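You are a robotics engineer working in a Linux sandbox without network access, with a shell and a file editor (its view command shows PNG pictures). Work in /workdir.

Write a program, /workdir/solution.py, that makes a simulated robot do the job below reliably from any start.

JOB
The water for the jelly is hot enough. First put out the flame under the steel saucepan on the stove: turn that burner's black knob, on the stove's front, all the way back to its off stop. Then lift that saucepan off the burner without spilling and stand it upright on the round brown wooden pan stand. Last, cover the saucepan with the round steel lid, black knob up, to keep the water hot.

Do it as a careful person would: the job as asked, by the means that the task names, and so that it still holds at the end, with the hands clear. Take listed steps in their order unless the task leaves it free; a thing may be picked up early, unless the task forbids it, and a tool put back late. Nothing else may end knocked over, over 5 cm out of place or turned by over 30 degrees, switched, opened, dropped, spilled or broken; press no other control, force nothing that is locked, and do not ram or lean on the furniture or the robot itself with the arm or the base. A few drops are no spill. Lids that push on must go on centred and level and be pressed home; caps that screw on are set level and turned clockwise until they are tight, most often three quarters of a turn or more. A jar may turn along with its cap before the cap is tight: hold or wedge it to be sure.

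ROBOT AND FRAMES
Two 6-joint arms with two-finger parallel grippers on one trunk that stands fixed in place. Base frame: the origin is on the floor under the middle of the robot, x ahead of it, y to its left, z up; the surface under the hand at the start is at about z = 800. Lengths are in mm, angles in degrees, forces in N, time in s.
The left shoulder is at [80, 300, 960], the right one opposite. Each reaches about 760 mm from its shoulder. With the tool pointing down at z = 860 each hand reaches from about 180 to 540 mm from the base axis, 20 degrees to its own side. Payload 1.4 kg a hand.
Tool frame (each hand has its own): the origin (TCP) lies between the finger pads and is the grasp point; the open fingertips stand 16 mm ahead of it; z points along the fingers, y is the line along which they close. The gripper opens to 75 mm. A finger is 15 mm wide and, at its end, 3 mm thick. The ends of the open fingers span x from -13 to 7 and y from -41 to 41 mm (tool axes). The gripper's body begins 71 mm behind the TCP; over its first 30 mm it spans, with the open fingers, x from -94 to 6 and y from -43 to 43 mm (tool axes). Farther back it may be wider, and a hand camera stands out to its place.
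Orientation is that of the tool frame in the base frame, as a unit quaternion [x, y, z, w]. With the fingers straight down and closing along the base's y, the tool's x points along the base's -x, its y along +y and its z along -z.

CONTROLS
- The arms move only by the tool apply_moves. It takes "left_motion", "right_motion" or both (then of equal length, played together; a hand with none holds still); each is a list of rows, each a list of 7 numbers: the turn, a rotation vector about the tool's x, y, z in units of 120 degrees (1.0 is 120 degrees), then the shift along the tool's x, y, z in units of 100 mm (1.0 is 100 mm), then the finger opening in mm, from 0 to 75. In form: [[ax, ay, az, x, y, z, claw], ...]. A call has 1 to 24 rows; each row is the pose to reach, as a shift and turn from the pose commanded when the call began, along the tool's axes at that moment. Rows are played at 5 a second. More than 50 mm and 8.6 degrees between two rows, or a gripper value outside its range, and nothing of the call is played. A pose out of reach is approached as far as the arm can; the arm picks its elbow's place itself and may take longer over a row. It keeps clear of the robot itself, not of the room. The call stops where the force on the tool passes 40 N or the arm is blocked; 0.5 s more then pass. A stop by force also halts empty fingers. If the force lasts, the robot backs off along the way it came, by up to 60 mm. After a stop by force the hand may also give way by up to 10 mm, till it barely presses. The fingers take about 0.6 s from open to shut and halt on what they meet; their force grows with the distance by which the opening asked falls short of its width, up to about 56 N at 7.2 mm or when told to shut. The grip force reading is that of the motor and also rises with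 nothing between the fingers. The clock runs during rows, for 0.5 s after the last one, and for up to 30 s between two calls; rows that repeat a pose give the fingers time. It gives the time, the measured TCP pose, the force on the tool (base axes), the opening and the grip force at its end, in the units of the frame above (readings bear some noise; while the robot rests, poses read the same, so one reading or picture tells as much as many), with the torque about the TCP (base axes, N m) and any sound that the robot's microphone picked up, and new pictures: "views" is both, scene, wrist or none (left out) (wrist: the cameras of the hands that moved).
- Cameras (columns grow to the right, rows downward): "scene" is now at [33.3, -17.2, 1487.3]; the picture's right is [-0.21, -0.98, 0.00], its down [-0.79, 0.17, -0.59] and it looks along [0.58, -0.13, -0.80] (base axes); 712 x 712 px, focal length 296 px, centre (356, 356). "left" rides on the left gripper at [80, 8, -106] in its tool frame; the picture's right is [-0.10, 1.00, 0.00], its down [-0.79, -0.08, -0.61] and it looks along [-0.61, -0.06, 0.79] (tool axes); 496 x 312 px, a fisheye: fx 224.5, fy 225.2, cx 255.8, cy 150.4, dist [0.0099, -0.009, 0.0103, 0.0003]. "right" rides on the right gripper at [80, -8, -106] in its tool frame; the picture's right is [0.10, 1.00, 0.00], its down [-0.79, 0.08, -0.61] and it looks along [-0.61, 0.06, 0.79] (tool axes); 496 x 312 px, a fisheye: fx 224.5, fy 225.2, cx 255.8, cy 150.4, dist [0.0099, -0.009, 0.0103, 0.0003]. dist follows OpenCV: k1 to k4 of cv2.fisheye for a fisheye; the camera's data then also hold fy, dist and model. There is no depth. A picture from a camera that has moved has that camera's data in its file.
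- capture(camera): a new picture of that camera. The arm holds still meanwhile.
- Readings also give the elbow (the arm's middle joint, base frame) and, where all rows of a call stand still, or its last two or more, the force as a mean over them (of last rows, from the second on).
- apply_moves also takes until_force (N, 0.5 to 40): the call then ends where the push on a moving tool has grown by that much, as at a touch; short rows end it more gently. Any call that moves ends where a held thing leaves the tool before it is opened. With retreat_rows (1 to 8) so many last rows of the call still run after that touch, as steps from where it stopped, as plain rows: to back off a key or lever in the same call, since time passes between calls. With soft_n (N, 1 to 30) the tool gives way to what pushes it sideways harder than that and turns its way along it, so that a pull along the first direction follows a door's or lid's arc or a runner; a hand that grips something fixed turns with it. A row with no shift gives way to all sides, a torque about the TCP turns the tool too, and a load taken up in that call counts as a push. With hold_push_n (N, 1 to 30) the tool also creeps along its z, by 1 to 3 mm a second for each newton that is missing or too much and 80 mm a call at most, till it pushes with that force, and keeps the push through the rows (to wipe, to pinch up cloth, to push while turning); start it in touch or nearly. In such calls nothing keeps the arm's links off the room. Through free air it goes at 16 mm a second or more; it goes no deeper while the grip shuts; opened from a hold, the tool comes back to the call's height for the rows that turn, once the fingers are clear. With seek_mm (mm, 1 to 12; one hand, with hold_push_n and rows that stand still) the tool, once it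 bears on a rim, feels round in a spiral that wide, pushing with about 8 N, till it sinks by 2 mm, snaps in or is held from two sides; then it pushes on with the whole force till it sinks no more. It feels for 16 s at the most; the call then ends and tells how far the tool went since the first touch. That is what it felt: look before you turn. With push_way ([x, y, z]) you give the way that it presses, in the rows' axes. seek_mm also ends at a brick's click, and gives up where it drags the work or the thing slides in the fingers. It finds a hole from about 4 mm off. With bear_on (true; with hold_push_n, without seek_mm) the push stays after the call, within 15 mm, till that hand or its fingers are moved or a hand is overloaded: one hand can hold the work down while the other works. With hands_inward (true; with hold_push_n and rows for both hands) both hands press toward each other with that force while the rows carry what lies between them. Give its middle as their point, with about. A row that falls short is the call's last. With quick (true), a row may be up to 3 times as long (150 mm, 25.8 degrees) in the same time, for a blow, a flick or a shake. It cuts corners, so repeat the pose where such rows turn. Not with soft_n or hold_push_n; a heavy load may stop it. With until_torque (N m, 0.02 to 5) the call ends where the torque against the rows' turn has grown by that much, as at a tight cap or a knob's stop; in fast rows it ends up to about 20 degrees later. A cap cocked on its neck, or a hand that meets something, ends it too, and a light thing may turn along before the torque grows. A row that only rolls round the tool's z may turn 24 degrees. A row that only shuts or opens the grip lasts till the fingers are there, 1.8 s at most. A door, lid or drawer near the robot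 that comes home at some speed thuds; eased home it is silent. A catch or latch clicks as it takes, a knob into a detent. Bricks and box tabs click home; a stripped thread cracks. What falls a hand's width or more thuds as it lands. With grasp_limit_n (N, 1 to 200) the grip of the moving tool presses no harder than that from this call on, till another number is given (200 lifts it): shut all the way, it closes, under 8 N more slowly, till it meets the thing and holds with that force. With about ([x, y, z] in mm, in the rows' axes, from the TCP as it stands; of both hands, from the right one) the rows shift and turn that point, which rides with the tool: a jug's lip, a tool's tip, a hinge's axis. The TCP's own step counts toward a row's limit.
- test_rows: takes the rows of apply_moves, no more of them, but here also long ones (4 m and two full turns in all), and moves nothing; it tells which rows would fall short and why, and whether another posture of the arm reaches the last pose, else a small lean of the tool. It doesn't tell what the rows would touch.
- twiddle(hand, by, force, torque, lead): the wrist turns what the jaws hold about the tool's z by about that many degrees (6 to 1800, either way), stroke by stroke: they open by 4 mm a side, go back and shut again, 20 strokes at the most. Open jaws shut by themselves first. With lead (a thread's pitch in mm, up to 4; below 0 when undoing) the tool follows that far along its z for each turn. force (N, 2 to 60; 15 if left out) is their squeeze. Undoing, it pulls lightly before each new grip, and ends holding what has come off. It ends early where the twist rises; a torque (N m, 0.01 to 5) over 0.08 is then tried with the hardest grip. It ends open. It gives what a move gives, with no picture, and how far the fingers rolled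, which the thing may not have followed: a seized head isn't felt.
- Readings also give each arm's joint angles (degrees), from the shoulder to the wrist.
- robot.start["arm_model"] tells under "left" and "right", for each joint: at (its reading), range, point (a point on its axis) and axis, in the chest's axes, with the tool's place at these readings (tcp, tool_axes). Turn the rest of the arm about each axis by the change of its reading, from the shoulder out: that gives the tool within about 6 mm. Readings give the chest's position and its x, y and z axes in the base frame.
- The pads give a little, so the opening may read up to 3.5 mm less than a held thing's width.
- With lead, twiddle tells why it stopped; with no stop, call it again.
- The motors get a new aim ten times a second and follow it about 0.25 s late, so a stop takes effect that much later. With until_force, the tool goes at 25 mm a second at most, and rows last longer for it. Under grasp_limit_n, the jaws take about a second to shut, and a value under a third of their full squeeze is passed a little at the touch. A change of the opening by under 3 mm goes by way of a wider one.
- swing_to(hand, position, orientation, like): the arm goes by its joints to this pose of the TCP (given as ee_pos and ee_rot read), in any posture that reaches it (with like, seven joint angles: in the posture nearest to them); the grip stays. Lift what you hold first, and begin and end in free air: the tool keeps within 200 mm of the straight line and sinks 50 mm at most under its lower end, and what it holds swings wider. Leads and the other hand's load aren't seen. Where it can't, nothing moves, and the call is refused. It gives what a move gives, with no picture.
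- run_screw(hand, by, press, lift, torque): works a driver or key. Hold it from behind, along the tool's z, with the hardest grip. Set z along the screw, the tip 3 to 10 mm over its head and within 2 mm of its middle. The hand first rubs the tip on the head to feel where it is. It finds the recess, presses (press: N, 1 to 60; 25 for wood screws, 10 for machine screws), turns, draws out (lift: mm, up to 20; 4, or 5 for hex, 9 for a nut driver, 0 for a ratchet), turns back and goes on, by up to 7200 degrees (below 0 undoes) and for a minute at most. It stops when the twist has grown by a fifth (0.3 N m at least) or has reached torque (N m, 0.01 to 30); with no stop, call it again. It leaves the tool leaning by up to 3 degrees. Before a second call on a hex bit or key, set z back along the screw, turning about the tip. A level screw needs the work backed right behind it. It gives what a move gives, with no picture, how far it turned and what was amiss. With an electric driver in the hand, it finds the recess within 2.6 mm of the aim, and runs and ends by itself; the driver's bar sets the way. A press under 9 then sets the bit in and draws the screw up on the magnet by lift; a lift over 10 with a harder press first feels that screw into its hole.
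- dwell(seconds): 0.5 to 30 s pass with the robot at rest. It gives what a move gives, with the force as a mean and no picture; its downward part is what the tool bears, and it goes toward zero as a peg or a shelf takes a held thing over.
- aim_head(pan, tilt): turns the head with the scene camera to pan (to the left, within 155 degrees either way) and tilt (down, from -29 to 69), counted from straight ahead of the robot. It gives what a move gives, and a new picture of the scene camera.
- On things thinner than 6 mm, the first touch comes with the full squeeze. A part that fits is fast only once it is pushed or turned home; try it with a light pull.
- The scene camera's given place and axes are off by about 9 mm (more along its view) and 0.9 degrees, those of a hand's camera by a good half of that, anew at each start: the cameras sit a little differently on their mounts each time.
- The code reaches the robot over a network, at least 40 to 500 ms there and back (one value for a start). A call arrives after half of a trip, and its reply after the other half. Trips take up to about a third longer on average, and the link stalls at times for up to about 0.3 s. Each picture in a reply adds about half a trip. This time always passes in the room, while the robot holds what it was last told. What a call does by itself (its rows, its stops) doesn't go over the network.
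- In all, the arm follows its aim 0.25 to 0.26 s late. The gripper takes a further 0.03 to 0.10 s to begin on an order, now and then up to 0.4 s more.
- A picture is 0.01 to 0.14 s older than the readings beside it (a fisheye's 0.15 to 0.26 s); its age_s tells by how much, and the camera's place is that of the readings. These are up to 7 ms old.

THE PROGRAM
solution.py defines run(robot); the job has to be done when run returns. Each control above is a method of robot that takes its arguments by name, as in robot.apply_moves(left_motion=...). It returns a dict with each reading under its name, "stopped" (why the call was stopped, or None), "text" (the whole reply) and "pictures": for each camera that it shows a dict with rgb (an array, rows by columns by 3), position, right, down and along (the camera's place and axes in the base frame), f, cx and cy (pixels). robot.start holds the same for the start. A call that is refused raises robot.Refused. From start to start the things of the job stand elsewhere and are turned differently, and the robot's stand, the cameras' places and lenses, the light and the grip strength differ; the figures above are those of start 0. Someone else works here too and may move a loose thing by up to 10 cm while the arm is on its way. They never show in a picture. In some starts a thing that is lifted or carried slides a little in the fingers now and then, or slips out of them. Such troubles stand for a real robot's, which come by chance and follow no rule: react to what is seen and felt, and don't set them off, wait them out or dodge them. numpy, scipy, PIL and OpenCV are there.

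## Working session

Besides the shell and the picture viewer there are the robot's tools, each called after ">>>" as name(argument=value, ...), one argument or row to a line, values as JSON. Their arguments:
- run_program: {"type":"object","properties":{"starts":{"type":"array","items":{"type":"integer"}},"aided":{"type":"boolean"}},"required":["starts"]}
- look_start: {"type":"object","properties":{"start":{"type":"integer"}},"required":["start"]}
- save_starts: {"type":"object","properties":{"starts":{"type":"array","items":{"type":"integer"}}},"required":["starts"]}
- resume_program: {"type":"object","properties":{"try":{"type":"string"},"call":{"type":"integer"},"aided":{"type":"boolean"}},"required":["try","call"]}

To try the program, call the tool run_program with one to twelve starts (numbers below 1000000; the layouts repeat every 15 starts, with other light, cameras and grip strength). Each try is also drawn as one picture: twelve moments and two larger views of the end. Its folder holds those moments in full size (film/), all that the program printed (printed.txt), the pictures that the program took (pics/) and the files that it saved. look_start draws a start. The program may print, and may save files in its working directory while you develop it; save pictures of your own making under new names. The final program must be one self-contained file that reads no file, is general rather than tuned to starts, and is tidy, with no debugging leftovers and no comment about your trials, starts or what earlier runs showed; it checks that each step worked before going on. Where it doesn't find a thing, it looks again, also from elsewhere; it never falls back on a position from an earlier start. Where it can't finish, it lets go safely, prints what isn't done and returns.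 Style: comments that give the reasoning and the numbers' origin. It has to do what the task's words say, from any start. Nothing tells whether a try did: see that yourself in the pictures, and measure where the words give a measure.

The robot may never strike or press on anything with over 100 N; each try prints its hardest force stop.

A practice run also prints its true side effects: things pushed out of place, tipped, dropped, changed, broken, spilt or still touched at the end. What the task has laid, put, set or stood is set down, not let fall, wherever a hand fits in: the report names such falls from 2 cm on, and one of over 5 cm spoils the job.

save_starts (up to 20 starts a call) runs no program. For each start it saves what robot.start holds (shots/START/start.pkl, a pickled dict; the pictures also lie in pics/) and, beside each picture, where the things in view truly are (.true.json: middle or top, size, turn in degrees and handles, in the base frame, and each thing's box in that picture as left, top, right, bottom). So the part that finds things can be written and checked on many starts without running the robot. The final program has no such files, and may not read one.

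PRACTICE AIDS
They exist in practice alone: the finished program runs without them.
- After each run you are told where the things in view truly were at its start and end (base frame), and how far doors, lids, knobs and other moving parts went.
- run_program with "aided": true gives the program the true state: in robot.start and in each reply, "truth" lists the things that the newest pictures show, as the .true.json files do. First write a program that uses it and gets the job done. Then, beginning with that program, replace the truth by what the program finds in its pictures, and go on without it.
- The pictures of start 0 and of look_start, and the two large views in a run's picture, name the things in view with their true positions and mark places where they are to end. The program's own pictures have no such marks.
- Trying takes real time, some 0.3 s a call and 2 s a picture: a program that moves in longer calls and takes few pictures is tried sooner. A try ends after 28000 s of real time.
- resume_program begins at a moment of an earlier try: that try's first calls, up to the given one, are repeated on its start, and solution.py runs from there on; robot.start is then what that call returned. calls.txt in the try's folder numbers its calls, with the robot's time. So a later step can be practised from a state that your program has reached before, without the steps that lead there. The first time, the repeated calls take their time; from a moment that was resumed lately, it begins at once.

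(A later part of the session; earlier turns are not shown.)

>>> run_program(
  starts=[0,7],
  aided=true,
)

```text
start 0: the program crashed; ended at 134 s after 91 calls; force stops 0; side effects: none; picture: runs/014_start0/film.png
truly, at the start (base frame, mm): left burner knob middle [579.0, -97.0, 856.0], turned to 90.0 degrees (shut 0.0, open 140.0); steel saucepan middle [697.0, -94.0, 970.0], turned 175.0 degrees; wooden pan stand middle [392.0, 156.0, 807.0], turned 94.0 degrees; saucepan lid middle [444.0, -174.0, 816.0], turned -114.0 degrees; blue measuring spoon middle [444.0, -364.0, 808.0], turned 7.0 degrees; right burner knob middle [579.0, -452.0, 856.0], turned to 0.0 degrees (shut 0.0, open 140.0); banana slice middle [596.0, 418.0, 818.0], turned -41.0 degrees; banana slice middle [592.0, 463.0, 818.0], turned -84.0 degrees; banana slice middle [593.0, 461.0, 809.0], turned -76.0 degrees; spoilt banana slice middle [634.0, 390.0, 809.0], turned 96.0 degrees; round cake mould middle [645.0, 215.0, 829.0], turned -90.0 degrees; banana slice middle [627.0, 443.0, 816.0], turned -34.0 degrees; banana slice middle [623.0, 445.0, 808.0], turned -27.0 degrees; mango cube middle [654.0, 413.0, 825.0], turned -153.0 degrees; banana slice middle [602.0, 497.0, 818.0], turned 30.0 degrees; mango cube middle [658.0, 440.0, 826.0], turned 87.0 degrees
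truly, at the end (base frame, mm): left burner knob middle [579.0, -97.0, 856.0], turned to 0.0 degrees (shut 0.0, open 140.0); steel saucepan middle [377.0, 86.0, 871.0], turned -94.0 degrees; wooden pan stand middle [392.0, 156.0, 806.0], turned 94.0 degrees; saucepan lid middle [539.0, -188.0, 816.0], turned -116.0 degrees; blue measuring spoon middle [444.0, -364.0, 808.0], turned 7.0 degrees; right burner knob middle [579.0, -452.0, 856.0], turned to 0.0 degrees (shut 0.0, open 140.0); gas stove middle [755.0, -288.0, 845.0], turned -90.0 degrees; drip tray middle [758.0, -96.0, 884.0], turned -90.0 degrees; burner head middle [758.0, -96.0, 884.0], turned -90.0 degrees; pan support middle [758.0, -96.0, 901.0], turned -90.0 degrees; banana slice middle [592.0, 463.0, 818.0], turned -84.0 degrees; banana slice middle [602.0, 497.0, 818.0], turned 30.0 degrees; banana slice middle [596.0, 418.0, 818.0], turned -41.0 degrees; black grape middle [587.0, 670.0, 812.0], turned -111.0 degrees; green grape middle [599.0, 648.0, 812.0], turned 82.0 degrees; green grape middle [582.0, 693.0, 812.0], turned -24.0 degrees
truly, parts that move: left burner knob turns from 0 (shut) to 140 (open) degrees: 90 at the start, -0 to 90 on the way, 0 at the end; right burner knob turns from 0 (shut) to 140 (open) degrees: 0 at the start, 0 to 0 on the way, 0 at the end
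Traceback (most recent call last):
  File "solution.py", line 990, in run
    try: _run(Rec(robot))
         ~~~~^^^^^^^^^^^^
  File "solution.py", line 948, in run
    cover_pan(rig, pan)
    ~~~~~~~~~^^^^^^^^^^
  File "solution.py", line 933, in cover_pan
    seen, held = take_lid(arm, lid, tool)
                 ~~~~~~~~^^^^^^^^^^^^^^^^
  File "solution.py", line 864, in take_lid
    lid = see_level(arm, "lid", LID_MODEL, lid)
  File "solution.py", line 560, in see_level
    return see(arm, name, lambda view: best_pose(
           ~~~^^^^^^^^^^^^^^^^^^^^^^^^^^^^^^^^^^^
  File "solution.py", line 516, in see
    raise Failed(f"the {arm.side} hand does not see the {name}")
<run_path>.Failed: the right hand does not see the lid

start 7: the program ran to its end; ended at 133 s after 109 calls; force stops 0; side effects: none; picture: runs/014_start7/film.png
truly, at the start (base frame, mm): left burner knob middle [579.0, 3.0, 856.0], turned to 90.0 degrees (shut 0.0, open 140.0); steel saucepan middle [697.0, 6.0, 970.0], turned 175.0 degrees; wooden pan stand middle [409.0, 231.0, 807.0], turned 106.0 degrees; saucepan lid middle [422.0, -4.0, 816.0], turned 133.0 degrees; blue measuring spoon middle [444.0, -154.0, 808.0], turned 7.0 degrees; right burner knob middle [579.0, -352.0, 856.0], turned to 0.0 degrees (shut 0.0, open 140.0); round cake mould middle [645.0, 315.0, 829.0], turned -90.0 degrees; banana slice middle [596.0, 518.0, 818.0], turned -41.0 degrees; banana slice middle [596.0, 519.0, 809.0], turned -35.0 degrees; banana slice middle [592.0, 563.0, 818.0], turned -84.0 degrees; banana slice middle [593.0, 561.0, 809.0], turned -76.0 degrees; banana slice middle [627.0, 543.0, 816.0], turned -34.0 degrees; banana slice middle [623.0, 545.0,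 808.0], turned -27.0 degrees; mango cube middle [658.0, 540.0, 826.0], turned 87.0 degrees; drip tray middle [757.0, -351.0, 884.0], turned -90.0 degrees; burner head middle [757.0, -351.0, 884.0], turned -90.0 degrees
truly, at the end (base frame, mm): left burner knob middle [579.0, 3.0, 856.0], turned to 0.0 degrees (shut 0.0, open 140.0); steel saucepan middle [399.0, 166.0, 871.0], turned -87.0 degrees; wooden pan stand middle [409.0, 231.0, 806.0], turned 107.0 degrees; saucepan lid middle [398.0, 253.0, 910.0], turned 133.0 degrees; tea towel middle [448.0, -688.0, 803.0], its own corners [[281.0, -574.0, 801.0], [283.0, -579.0, 803.0], [290.0, -578.0, 804.0], [294.0, -578.0, 806.0]], 26% lying open; banana slice middle [596.0, 518.0, 818.0], turned -41.0 degrees; banana slice middle [592.0, 563.0, 818.0], turned -84.0 degrees; right burner knob middle [579.0, -352.0, 856.0], turned to 0.0 degrees (shut 0.0, open 140.0); banana slice middle [602.0, 597.0, 818.0], turned 30.0 degrees; banana slice middle [627.0, 543.0, 816.0], turned -34.0 degrees; spoilt banana slice middle [634.0, 490.0, 809.0], turned 96.0 degrees; mango cube middle [654.0, 513.0, 825.0], turned -153.0 degrees; kiwi slice middle [643.0, 592.0, 813.0], turned 170.0 degrees; mango cube middle [658.0, 540.0, 826.0], turned 87.0 degrees; blue measuring spoon middle [444.0, -154.0, 808.0], turned 7.0 degrees; steel plate of cut fruit middle [655.0, 555.0, 809.0], turned -90.0 degrees
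truly, parts that move: left burner knob turns from 0 (shut) to 140 (open) degrees: 90 at the start, -0 to 90 on the way, 0 at the end; right burner knob turns from 0 (shut) to 140 (open) degrees: 0 at the start, 0 to 0 on the way, 0 at the end
```

```bash
cd /workdir/runs; cat > ../dev/show.sh <<'E'
# compact dev log: drops plain move/capture lines unless they stopped
grep -vE "^ *[0-9]+ t=[0-9.]+ [^ ]* (capture|apply_moves|swing_to|aim_head)" -h --line-buffered /workdir/runs/$1/dev.txt > /dev/null
awk '/STOP/ || /sound/ || !/^ *[0-9]+ t=/ {sub(/^ +/,""); print n": "$0} /^ *[0-9]+ t=/ {n=$1}' /workdir/runs/$1/dev.txt | cut -c1-170
E
sh ../dev/show.sh 014_start7; cat 014_start7/printed.txt
```

```text
3: eye [ 2.8 -3.7  0.1] 0.92
7: eye [ 3.1  1.7 -2.7] 0.86
12: fit [0.97, 0.56, 0.53]
12: knob [6.3 1.3 3.1] 90 23 true 90.0
16: fit [1.0, 0.63, 0.57]
16: knob [5.2 1.2 0.1] 92 14 true 90.0
20: fit [0.93, 0.69, 0.62]
20: knob [5.  0.6 0.1] 92 10 true 90.0
23: fit [0.93, 0.64, 0.54]
23: knob [ 4.8  0.3 -0.1] 91 18 true 90.0
25: knob gap 38.3 at [-18.8  -0.5   0. ]
26: TRUE left burner knob [579.0, 3.0, 856.0] 31.6
29: fit [0.95, 0.63, 0.52]
29: knob [3.8 1.5 2.3] 34 25 true 31.6
31: fit [0.99, 0.69, 0.56]
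31: knob [5.6 1.3 0.1] 34 27 true 31.6
35: fit [0.94, 0.62, 0.47]
35: knob [5.2 0.8 0.3] 34 25 true 31.6
38: fit [0.91, 0.68, 0.62]
38: knob [4.6 0.2 0.6] 34 26 true 31.6
40: knob gap 21.6 at [-22.3  -1.   -3.6]
41: TRUE left burner knob [579.0, 3.0, 856.0] -0.0
44: fit [0.91, 0.59, 0.5]
44: knob [4.7 1.4 2.8] 1 31 true -0.0
47: resting [411.  229.7 893. ] (np.float64(161.18312153708382), 93)
49: fit [0.83, 0.81, 0.68]
49: flame 0.0
52: fit [0.84, 0.84, 0.71]
52: pan in tool [ -9.6   0.1 105.4] [ 4.4  0.2 -1.5]
54: fit [0.85, 0.85, 0.75]
54: pan in tool [-8.3 -0.8 56. ] [ 4.6  0.2 -1.5]
58: fit [0.86, 0.74, 0.71]
58: pan in tool [-9.7  0.2  8. ] [ 4.9 -0.  -1.9]
62: pan in tool [-8.  -0.2  9.5]
62: TRUE pan axis [765.8  -0.1] handle [ 616.    7. 1006.] tilt 0 yaw 175.0 z [912.0, 1027.0]
62: resting [ 419.8  203.3 1060.4] (np.float64(165.50362495479908), 93)
63: state [ 419.8  203.3 1060.4   93.     1. ]
63: TRUE pan axis [422.2 212. ] handle [ 423.   62. 1067.] tilt 5 yaw -92.0 z [953.0, 1095.0]
64: resting [374.7 228.5 946.4] (np.float64(156.6362130626975), 96)
65: state [374.7 228.5 946.4  96.    1. ]
65: TRUE pan axis [376.8 237.6] handle [388.  88. 960.] tilt 4 yaw -88.0 z [850.0, 986.0]
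66: rim at hover [-27.9   5.   45. ]
67: state [402.6 223.6 901.4  96.    0. ]
67: TRUE pan axis [396.1 235.4] handle [410.  86. 908.] tilt 0 yaw -87.0 z [813.0, 930.0]
68: rim down [-7.   6.5  0. ]
69: TRUE pan axis [396.1 235.4] handle [410.  86. 907.] tilt 0 yaw -87.0 z [813.0, 928.0]
72: rim at end [-7.4  5.9  0. ]
72: TRUE pan axis [396.1 235.4] handle [410.  86. 907.] tilt 0 yaw -87.0 z [813.0, 928.0]
72: TRUE wooden pan stand [409.0, 231.0, 806.0] 0 [800.0, 813.0]
73: plan -19 right [(40, 58), (40, 57)]
75: fit [0.83, 0.83, 0.58]
75: seat [388.3 236.1 904.8] [ 1.9 -2.9 56.9]
78: fit [0.71, 0.52, 0.4]
78: seat [385.6 237.5 903.3] [ 1.9 -3.  56.9]
82: fit [0.59, 0.48, 0.34]
82: seat [386.4 247.3 904.7] [ 1.  -1.8 57. ]
85: fit [0.95, 0.65, 0.58]
88: fit [0.89, 0.59, 0.58]
90: fit [0.87, 0.53, 0.5]
92: fit [0.91, 0.54, 0.38]
92: lid in tool [-3.   0.2  5.2] [ 1.1 -3.  56.9]
92: TRUE saucepan lid [422.0, -4.0, 816.0] 0 [800.0, 833.0]
95: fit [0.82, 0.82, 0.27]
97: fit [0.72, 0.66, 0.62]
97: held [5.5 0.4 6.4] 2.828565508629669
97: TRUE saucepan lid [395.0, 244.0, 976.0] 2 [957.0, 995.0]
101: fit [0.8, 0.53, 0.5]
101: held [0.7 0.  3.3] 3.326028928955186
101: TRUE saucepan lid [396.0, 249.0, 941.0] 2 [921.0, 960.0]
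105: TRUE saucepan lid [398.0, 253.0, 912.0] 1 [893.0, 932.0]
106: TRUE saucepan lid [398.0, 253.0, 910.0] 3 [887.0, 933.0]
109: lid at end [ 6.7 23.  26. ]
109: TRUE saucepan lid [398.0, 253.0, 910.0] 3 [887.0, 933.0]
109: TRUE pan axis [396.1 235.4] handle [410.  86. 907.] tilt 0 yaw -87.0 z [813.0, 928.0]
```

```bash
cd /workdir/runs; sh ../dev/show.sh 014_start0; tail -22 014_start0/dev.txt | cut -c1-150
```

```text
3: eye [ 2.3 -6.1  7.2] 0.97
7: eye [-1.1  1.6  7.4] 0.85
12: fit [0.97, 0.97, 0.66]
12: knob [ 7.2 -2.5  3.7] 92 22 true 90.0
15: fit [0.93, 0.92, 0.6]
15: knob [0.8 6.1 7.3] 94 19 true 90.0
17: fit [0.93, 0.67, 0.53]
17: knob [1.2 5.  7.5] 93 28 true 90.0
20: fit [0.96, 0.61, 0.58]
20: knob [1.3 3.6 7.3] 92 27 true 90.0
24: knob gap 38.2 at [-19.6  -0.6  -1.2]
25: TRUE left burner knob [579.0, -97.0, 856.0] 34.0
28: fit [0.96, 0.58, 0.57]
28: knob [5.2 1.4 2.4] 39 13 true 34.1
30: fit [0.92, 0.72, 0.6]
30: knob [1.3 6.  7.8] 38 21 true 34.1
33: fit [0.94, 0.59, 0.58]
33: knob [2.6 3.2 7.5] 37 24 true 34.1
37: fit [0.9, 0.61, 0.49]
37: knob [1.8 4.8 7. ] 37 32 true 34.1
40: knob gap 21.8 at [-23.2  -1.9  -1.3]
41: TRUE left burner knob [579.0, -97.0, 856.0] -0.0
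44: fit [0.97, 0.62, 0.51]
44: knob [5.3 1.5 2.7] 2 15 true -0.0
47: resting [376.8 156.  893. ] (np.float64(161.5351675369748), 87)
49: fit [0.77, 0.77, 0.76]
49: flame 0.0
52: fit [0.85, 0.85, 0.73]
52: pan in tool [ -6.3  -1.1 102.3] [-1.9  0.6 -4.4]
54: fit [0.84, 0.82, 0.7]
54: pan in tool [-1.8  2.4 53.5] [-1.5  0.5 -4.5]
58: fit [0.85, 0.85, 0.76]
58: pan in tool [-5.4 -3.5  8.1] [-1.2  0.7 -4.9]
62: pan in tool [-8.   0.  10.3]
62: TRUE pan axis [ 765.8 -100.1] handle [ 616.  -93. 1006.] tilt 0 yaw 175.0 z [912.0, 1027.0]
62: resting [ 410.2  126.6 1050.2] (np.float64(164.76822130283196), 87)
63: state [ 410.2  126.6 1050.2   87.     1. ]
63: TRUE pan axis [400.1 128.6] handle [ 380.  -20. 1072.] tilt 3 yaw -100.0 z [967.0, 1098.0]
64: resting [368.2 154.  936.2] (np.float64(160.56852864743522), 93)
65: state [368.2 154.  936.2  93.    1. ]
65: TRUE pan axis [362.4 158.9] handle [358.   9. 959.] tilt 4 yaw -94.0 z [853.0, 986.0]
66: rim at hover [-25.6   2.8  45. ]
67: state [393.8 151.2 891.2  93.    0. ]
67: TRUE pan axis [382.4 155.9] handle [378.   6. 907.] tilt 0 yaw -94.0 z [813.0, 928.0]
68: rim down [-6.   0.7  0. ]
69: TRUE pan axis [382.4 155.9] handle [378.   6. 907.] tilt 0 yaw -94.0 z [813.0, 928.0]
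72: rim at end [-6.   0.7  0. ]
72: TRUE pan axis [382.4 155.9] handle [378.   6. 907.] tilt 0 yaw -94.0 z [813.0, 928.0]
72: TRUE wooden pan stand [392.0, 156.0, 806.0] 0 [800.0, 813.0]
73: plan 18 right [(50, 18), (50, 56)]
75: fit [0.87, 0.64, 0.61]
75: seat [391.7 150.1 900.4] [-3.1  1.3 56.9]
77: fit [0.77, 0.56, 0.48]
77: seat [389.2 152.9 898.8] [-3.   1.5 56.9]
80: fit [0.98, 0.42, 0.39]
80: seat [386.  154.7 898.2] [-2.6  1.8 56.9]
83: fit [1.0, 1.0, 0.67]
86: fit [0.99, 0.64, 0.53]
89: fit [0.47, 0.32, 0.27]
91: fit [0.31, 0.31, 0.27]
      fit [0.77, 0.56, 0.48]
      seat [389.2 152.9 898.8] [-3.   1.5 56.9]
 78 t=119.4 cover_pan>move apply_moves r2 p=[389.5, 151.2, 944.6] gap=60.5 F=[-0.1, -0.2, 2.5]
 79 t=120.4 cover_pan>move apply_moves r1 p=[387.1, 149.6, 937.3] gap=60.5 F=[-2.2, -2.3, 1.2]
 80 t=None cover_pan>see_level>see capture right
      fit [0.98, 0.42, 0.39]
      seat [386.  154.7 898.2] [-2.6  1.8 56.9]
 81 t=122.9 cover_pan>back_off>move apply_moves r5 p=[371.0, 127.1, 1021.4] gap=60.5 F=[-5.4, -8.8, -4.9]
 82 t=124.8 cover_pan>take_lid>swing swing_to r0 p=[372.6, -200.5, 923.4] gap=60.5 F=[3.6, 1.5, 1.1]
 83 t=None cover_pan>take_lid>see_level>see capture right
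      fit [1.0, 1.0, 0.67]
 84 t=126.9 cover_pan>take_lid>move apply_moves r3 p=[410.0, -192.9, 870.8] gap=60.5 F=[-0.4, 0.6, 3.3]
 85 t=127.9 cover_pan>take_lid>move apply_moves r1 p=[413.3, -192.3, 871.9] gap=60.5 F=[-3.8, 0.1, -0.3]
 86 t=None cover_pan>take_lid>see_level>see capture right
      fit [0.99, 0.64, 0.53]
 87 t=129.8 cover_pan>take_lid>move apply_moves r2 p=[429.6, -184.1, 847.7] gap=60.5 F=[-5.3, -2.8, 1.9]
 88 t=130.8 cover_pan>take_lid>move apply_moves r1 p=[432.2, -181.9, 848.3] gap=60.5 F=[-3.1, -1.3, 0.4]
 89 t=None cover_pan>take_lid>see_level>see capture right
      fit [0.47, 0.32, 0.27]
 90 t=132.9 cover_pan>take_lid>see_level>see>back_off>move apply_moves r3 p=[420.3, -185.8, 871.3] gap=60.5 F=[3.3, 0.8, -0.6]
 91 t=None cover_pan>take_lid>see_level>see capture right
      fit [0.31, 0.31, 0.27]
```

```bash
cd /workdir/dev; rm -f img/a.png; python3 m.py 4 1 0.7 014_start7:75,78,82,92,95,97,101 014_start0:75,77,80,86,89,91 014_start7:47,109@108,170,604,482 014_start0:73@108,170,604,482
```

```text
(no output)
```

View /workdir/dev/img/a.png

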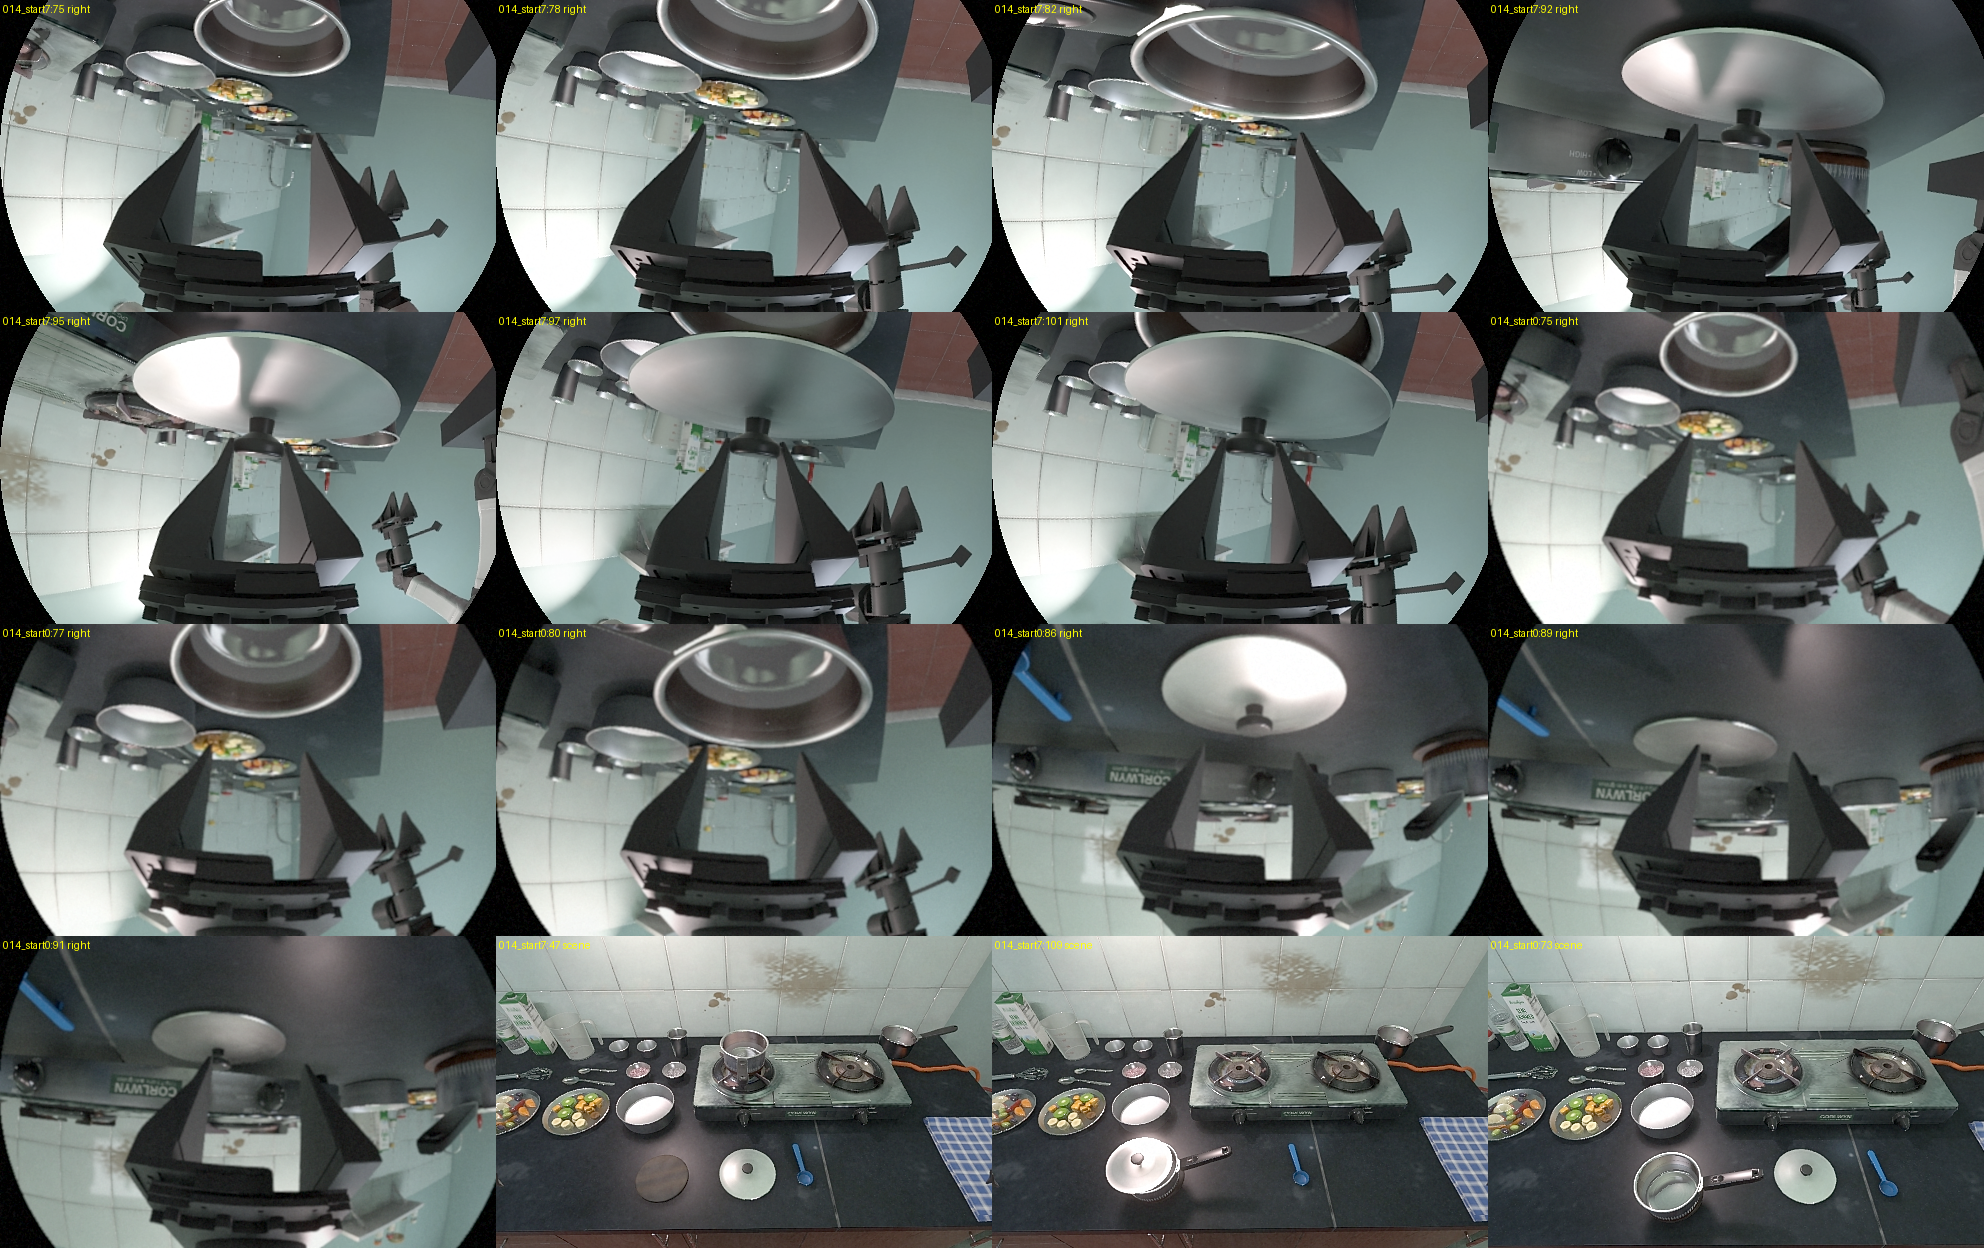

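```bash
cd /workdir/dev; cat build.sh; wc -l core.py see.py things.py job.py rec.py; cat core.py
```

```text
cd /workdir/dev; cat core.py see.py things.py job.py rec.py > ../solution.py; python3 -m pyflakes ../solution.py 2>/dev/null; python3 -c "import ast;ast.parse(open('../solution.py').read())"
  231 core.py
  154 see.py
  191 things.py
  372 job.py
   43 rec.py
  991 total
import cv2
import numpy as np
from scipy.ndimage import map_coordinates
from scipy.optimize import least_squares
from scipy.spatial.transform import Rotation

X, Y, Z = UPRIGHT = np.eye(3)
COUNTER = 800


class Failed(Exception):
    """A step cannot be finished; the text says why."""


# ---------------------------------------------------------------- geometry

def unit(v):
    return np.asarray(v, float) / np.linalg.norm(v, axis=-1, keepdims=True)


def turn(vector):
    """The rotation matrix of a rotation vector in degrees."""
    return cv2.Rodrigues(np.radians(np.asarray(vector, float)))[0]


def turn_vector(matrix):
    return np.degrees(Rotation.from_matrix(matrix).as_rotvec())


def pointing(pitch, yaw=0.0):
    """Tool axes with the fingers `pitch` below level, `yaw` to the left, closing sideways."""
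    return turn(Z * yaw) @ turn(Y * (pitch - 90)) @ np.diag([-1.0, 1.0, -1.0])


def leaning(normal, start=Z):
    """The least turn that takes `start` to `normal`."""
    axis = np.cross(start, normal)
    return turn(axis / (np.linalg.norm(axis) + 1e-12) * angle_between(start, normal))


def angle_between(a, b):
    return float(np.degrees(np.arctan2(np.linalg.norm(np.cross(a, b)), a @ b)))


def bearing(v):
    return np.degrees(np.arctan2(v[1], v[0]))


def apart(a, b):
    """Distance seen from above."""
    return float(np.hypot(a[0] - b[0], a[1] - b[1]))


def at_height(point, z):
    return np.array([point[0], point[1], z], float)


def ease(count, ramp):
    """`count` fractions up to 1 at an even pace, gathering and losing speed over `ramp` steps."""
    step = np.arange(count) + 0.5
    pace = np.minimum(1, np.minimum(step, count - step) / ramp)
    return np.cumsum(pace) / pace.sum()


# ---------------------------------------------------------------- the robot

HEAD_POSES = (0, 50), (20, 56), (-20, 56), (0, 40)  # pan and tilt; the first shows the whole counter


class Rig:
    """The robot with its latest readings."""

    def __init__(self, robot):
        self.robot = robot
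        self.readings = dict(robot.start)
        self.left, self.right = Arm(self, "left"), Arm(self, "right")
        self.arms = self.left, self.right
        self.head = None

    def call(self, control, **arguments):
        reply = getattr(self.robot, control)(**arguments)
        self.readings.update(reply)
        return reply

    def look(self):
        return View(self.call("capture", camera="scene")["pictures"]["scene"])

    def survey(self, **finders):
        """Find these things in one picture of the head's camera, from other angles if need be."""
        for head in (self.head or HEAD_POSES[0], *HEAD_POSES):
            if head == self.head:
                view = self.look()
            else:
                view = View(self.call("aim_head", pan=head[0], tilt=head[1])["pictures"]["scene"])
                self.head = head
            found = {name: find(view) for name, find in finders.items()}
            missing = [name for name in found if found[name] is None]
            if not missing:
                return view, *found.values()
        raise Failed(f"the {missing[0]} is not to be seen")


class Arm:
    """One arm. A pose is a pair: the TCP's place and the matrix of the tool's axes."""

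    JOINTS = [0, 1, 3, 4, 5, 6]  # the third of the seven listed joints is fixed

    def __init__(self, rig, side):
        self.rig, self.side, self.sign = rig, side, 1 if side == "left" else -1
        model = rig.readings["arm_model"][side]
        chest, axes = np.array(rig.readings["chest position"]), np.array(rig.readings["chest axes"])
        self.home = np.array(model["at"])[self.JOINTS]
        self.low, self.high = np.array(model["range"])[self.JOINTS].T
        self.points = chest + np.array(model["point"])[self.JOINTS] @ axes
        self.axes = unit(np.array(model["axis"])[self.JOINTS] @ axes)
        self.home_pose = (chest + model["tcp"] @ axes,
                          Rotation.from_matrix((model["tool_axes"] @ axes).T).as_matrix())
        self.aim = self.pose  # the commanded pose, from which rows are counted
        self.opening = 75
        self.parked = False
        self.eye_error = np.zeros(3)  # of the hand camera's given place, in tool axes

    @property
    def pose(self):
        readings = self.rig.readings
        return (np.array(readings[self.side + "_ee_pos"]),
                Rotation.from_quat(readings[self.side + "_ee_rot"]).as_matrix())

    @property
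    def joints(self):
        return np.array(self.rig.readings[self.side + "_joint angles"])[self.JOINTS]

    @property
    def gap(self):
        return self.rig.readings[self.side + "_finger_gap"]

    def forward(self, joints):
        """The pose at these joint angles, and a point on and the direction of each joint's axis."""
        shift, rotation, points, axes = np.zeros(3), np.eye(3), [], []
        for point, axis, angle in zip(self.points, self.axes, joints - self.home):
            points.append(rotation @ point + shift)
            axes.append(rotation @ axis)
            rotation = rotation @ turn(axis * angle)
            shift = points[-1] - rotation @ point
        place, tool = self.home_pose
        return (rotation @ place + shift, rotation @ tool), np.array(points), np.array(axes)

    def solve(self, pose, joints=None):
        """Joint angles for a pose by damped least squares, or None if it is out of reach."""
        joints = self.home if joints is None else joints
        for _ in range(40):
            (place, tool), points, axes = self.forward(joints)
            # A radian counts like 200 mm, about the length of the hand.
            error = np.r_[pose[0] - place, 200 * np.radians(turn_vector(pose[1] @ tool.T))]
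            if np.linalg.norm(error) < 0.2:
                return joints
            jacobian = np.c_[np.cross(axes, place - points), 200 * axes]
            step = np.degrees(np.linalg.solve(jacobian @ jacobian.T + 100 * np.eye(6), jacobian @ error))
            joints = np.clip(joints + step * min(1, 25 / abs(step).max()), self.low, self.high)
        return None

    def room(self, *poses):
        """The degrees that the tightest joint has left at these poses; below 0 if one is out of reach."""
        least, joints = np.inf, None
        for pose in poses:
            joints = self.solve(pose, joints)
            if joints is None:
                return -1.0
            least = min(least, (joints - self.low).min(), (self.high - joints).min())
        return least

    def play(self, aims, step=25, **options):
        """Command these poses in turn, in rows of at most `step` mm. A stop raises Failed."""
        self.parked = False
        poses = [self.aim]
        for place, tool in aims:
            start, start_tool = poses[-1]
            spin = turn_vector(tool @ start_tool.T)
            # The robot allows 50 mm and 8.6 degrees a row.
            count = int(max(np.linalg.norm(place - start) / step, np.linalg.norm(spin) / min(8.5, step / 4))) + 1
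            poses += [(start + (place - start) * k / count, turn(spin * k / count) @ start_tool)
                      for k in range(1, count + 1)]
        for first in range(1, len(poses), 24):
            origin, axes = self.aim
            batch = poses[first:first + 24]
            rows = [np.r_[turn_vector(axes.T @ tool) / 120, (place - origin) @ axes / 100, self.opening].tolist()
                    for place, tool in batch]
            self.arrive(self.rig.call("apply_moves", **{self.side + "_motion": rows}, **options), batch[-1])

    def arrive(self, reply, aim):
        self.aim = self.pose if reply["stopped"] else aim
        if reply["stopped"]:
            raise Failed(f"the {self.side} arm {reply['stopped']}")

    def move(self, *poses, within=np.inf, step=25):
        """Go straight through these poses, allowing for how the soft joints trail their command now.

        Friction changes that lag on the way, so what is left beyond `within` mm is worked off.
        """
        for _ in range(3):
            place, tool = self.pose
            self.play([(self.aim[0] + p - place, r @ tool.T @ self.aim[1]) for p, r in poses], step)
            poses = poses[-1:]
            if np.linalg.norm(self.pose[0] - poses[0][0]) < within:
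                break

    def swing(self, pose):
        """A long way through free air."""
        self.parked = False
        self.arrive(self.rig.call("swing_to", hand=self.side, position=pose[0].tolist(),
                                  orientation=Rotation.from_matrix(pose[1]).as_quat().tolist()), pose)

    def grip(self, opening, force=200):
        self.opening = opening
        self.play([self.aim] * 3, grasp_limit_n=force)
        return self.gap

    def back_off(self, distance, up=0):
        """Draw the fingers back the way they point, and then rise."""
        place, tool = self.pose
        place = place - distance * tool[:, 2]
        self.move((place, tool), (place + up * Z, tool))

    def park(self):
        """Out to its own side, 200 mm above the counter, where it hides nothing from the head."""
        self.swing((np.array([270, 510 * self.sign, COUNTER + 200]), pointing(65, 45 * self.sign)))
        self.parked = True

    def look(self):
        picture = self.rig.call("capture", camera=self.side)["pictures"][self.side]
        return View(picture, self.pose[1] @ self.eye_error)
```

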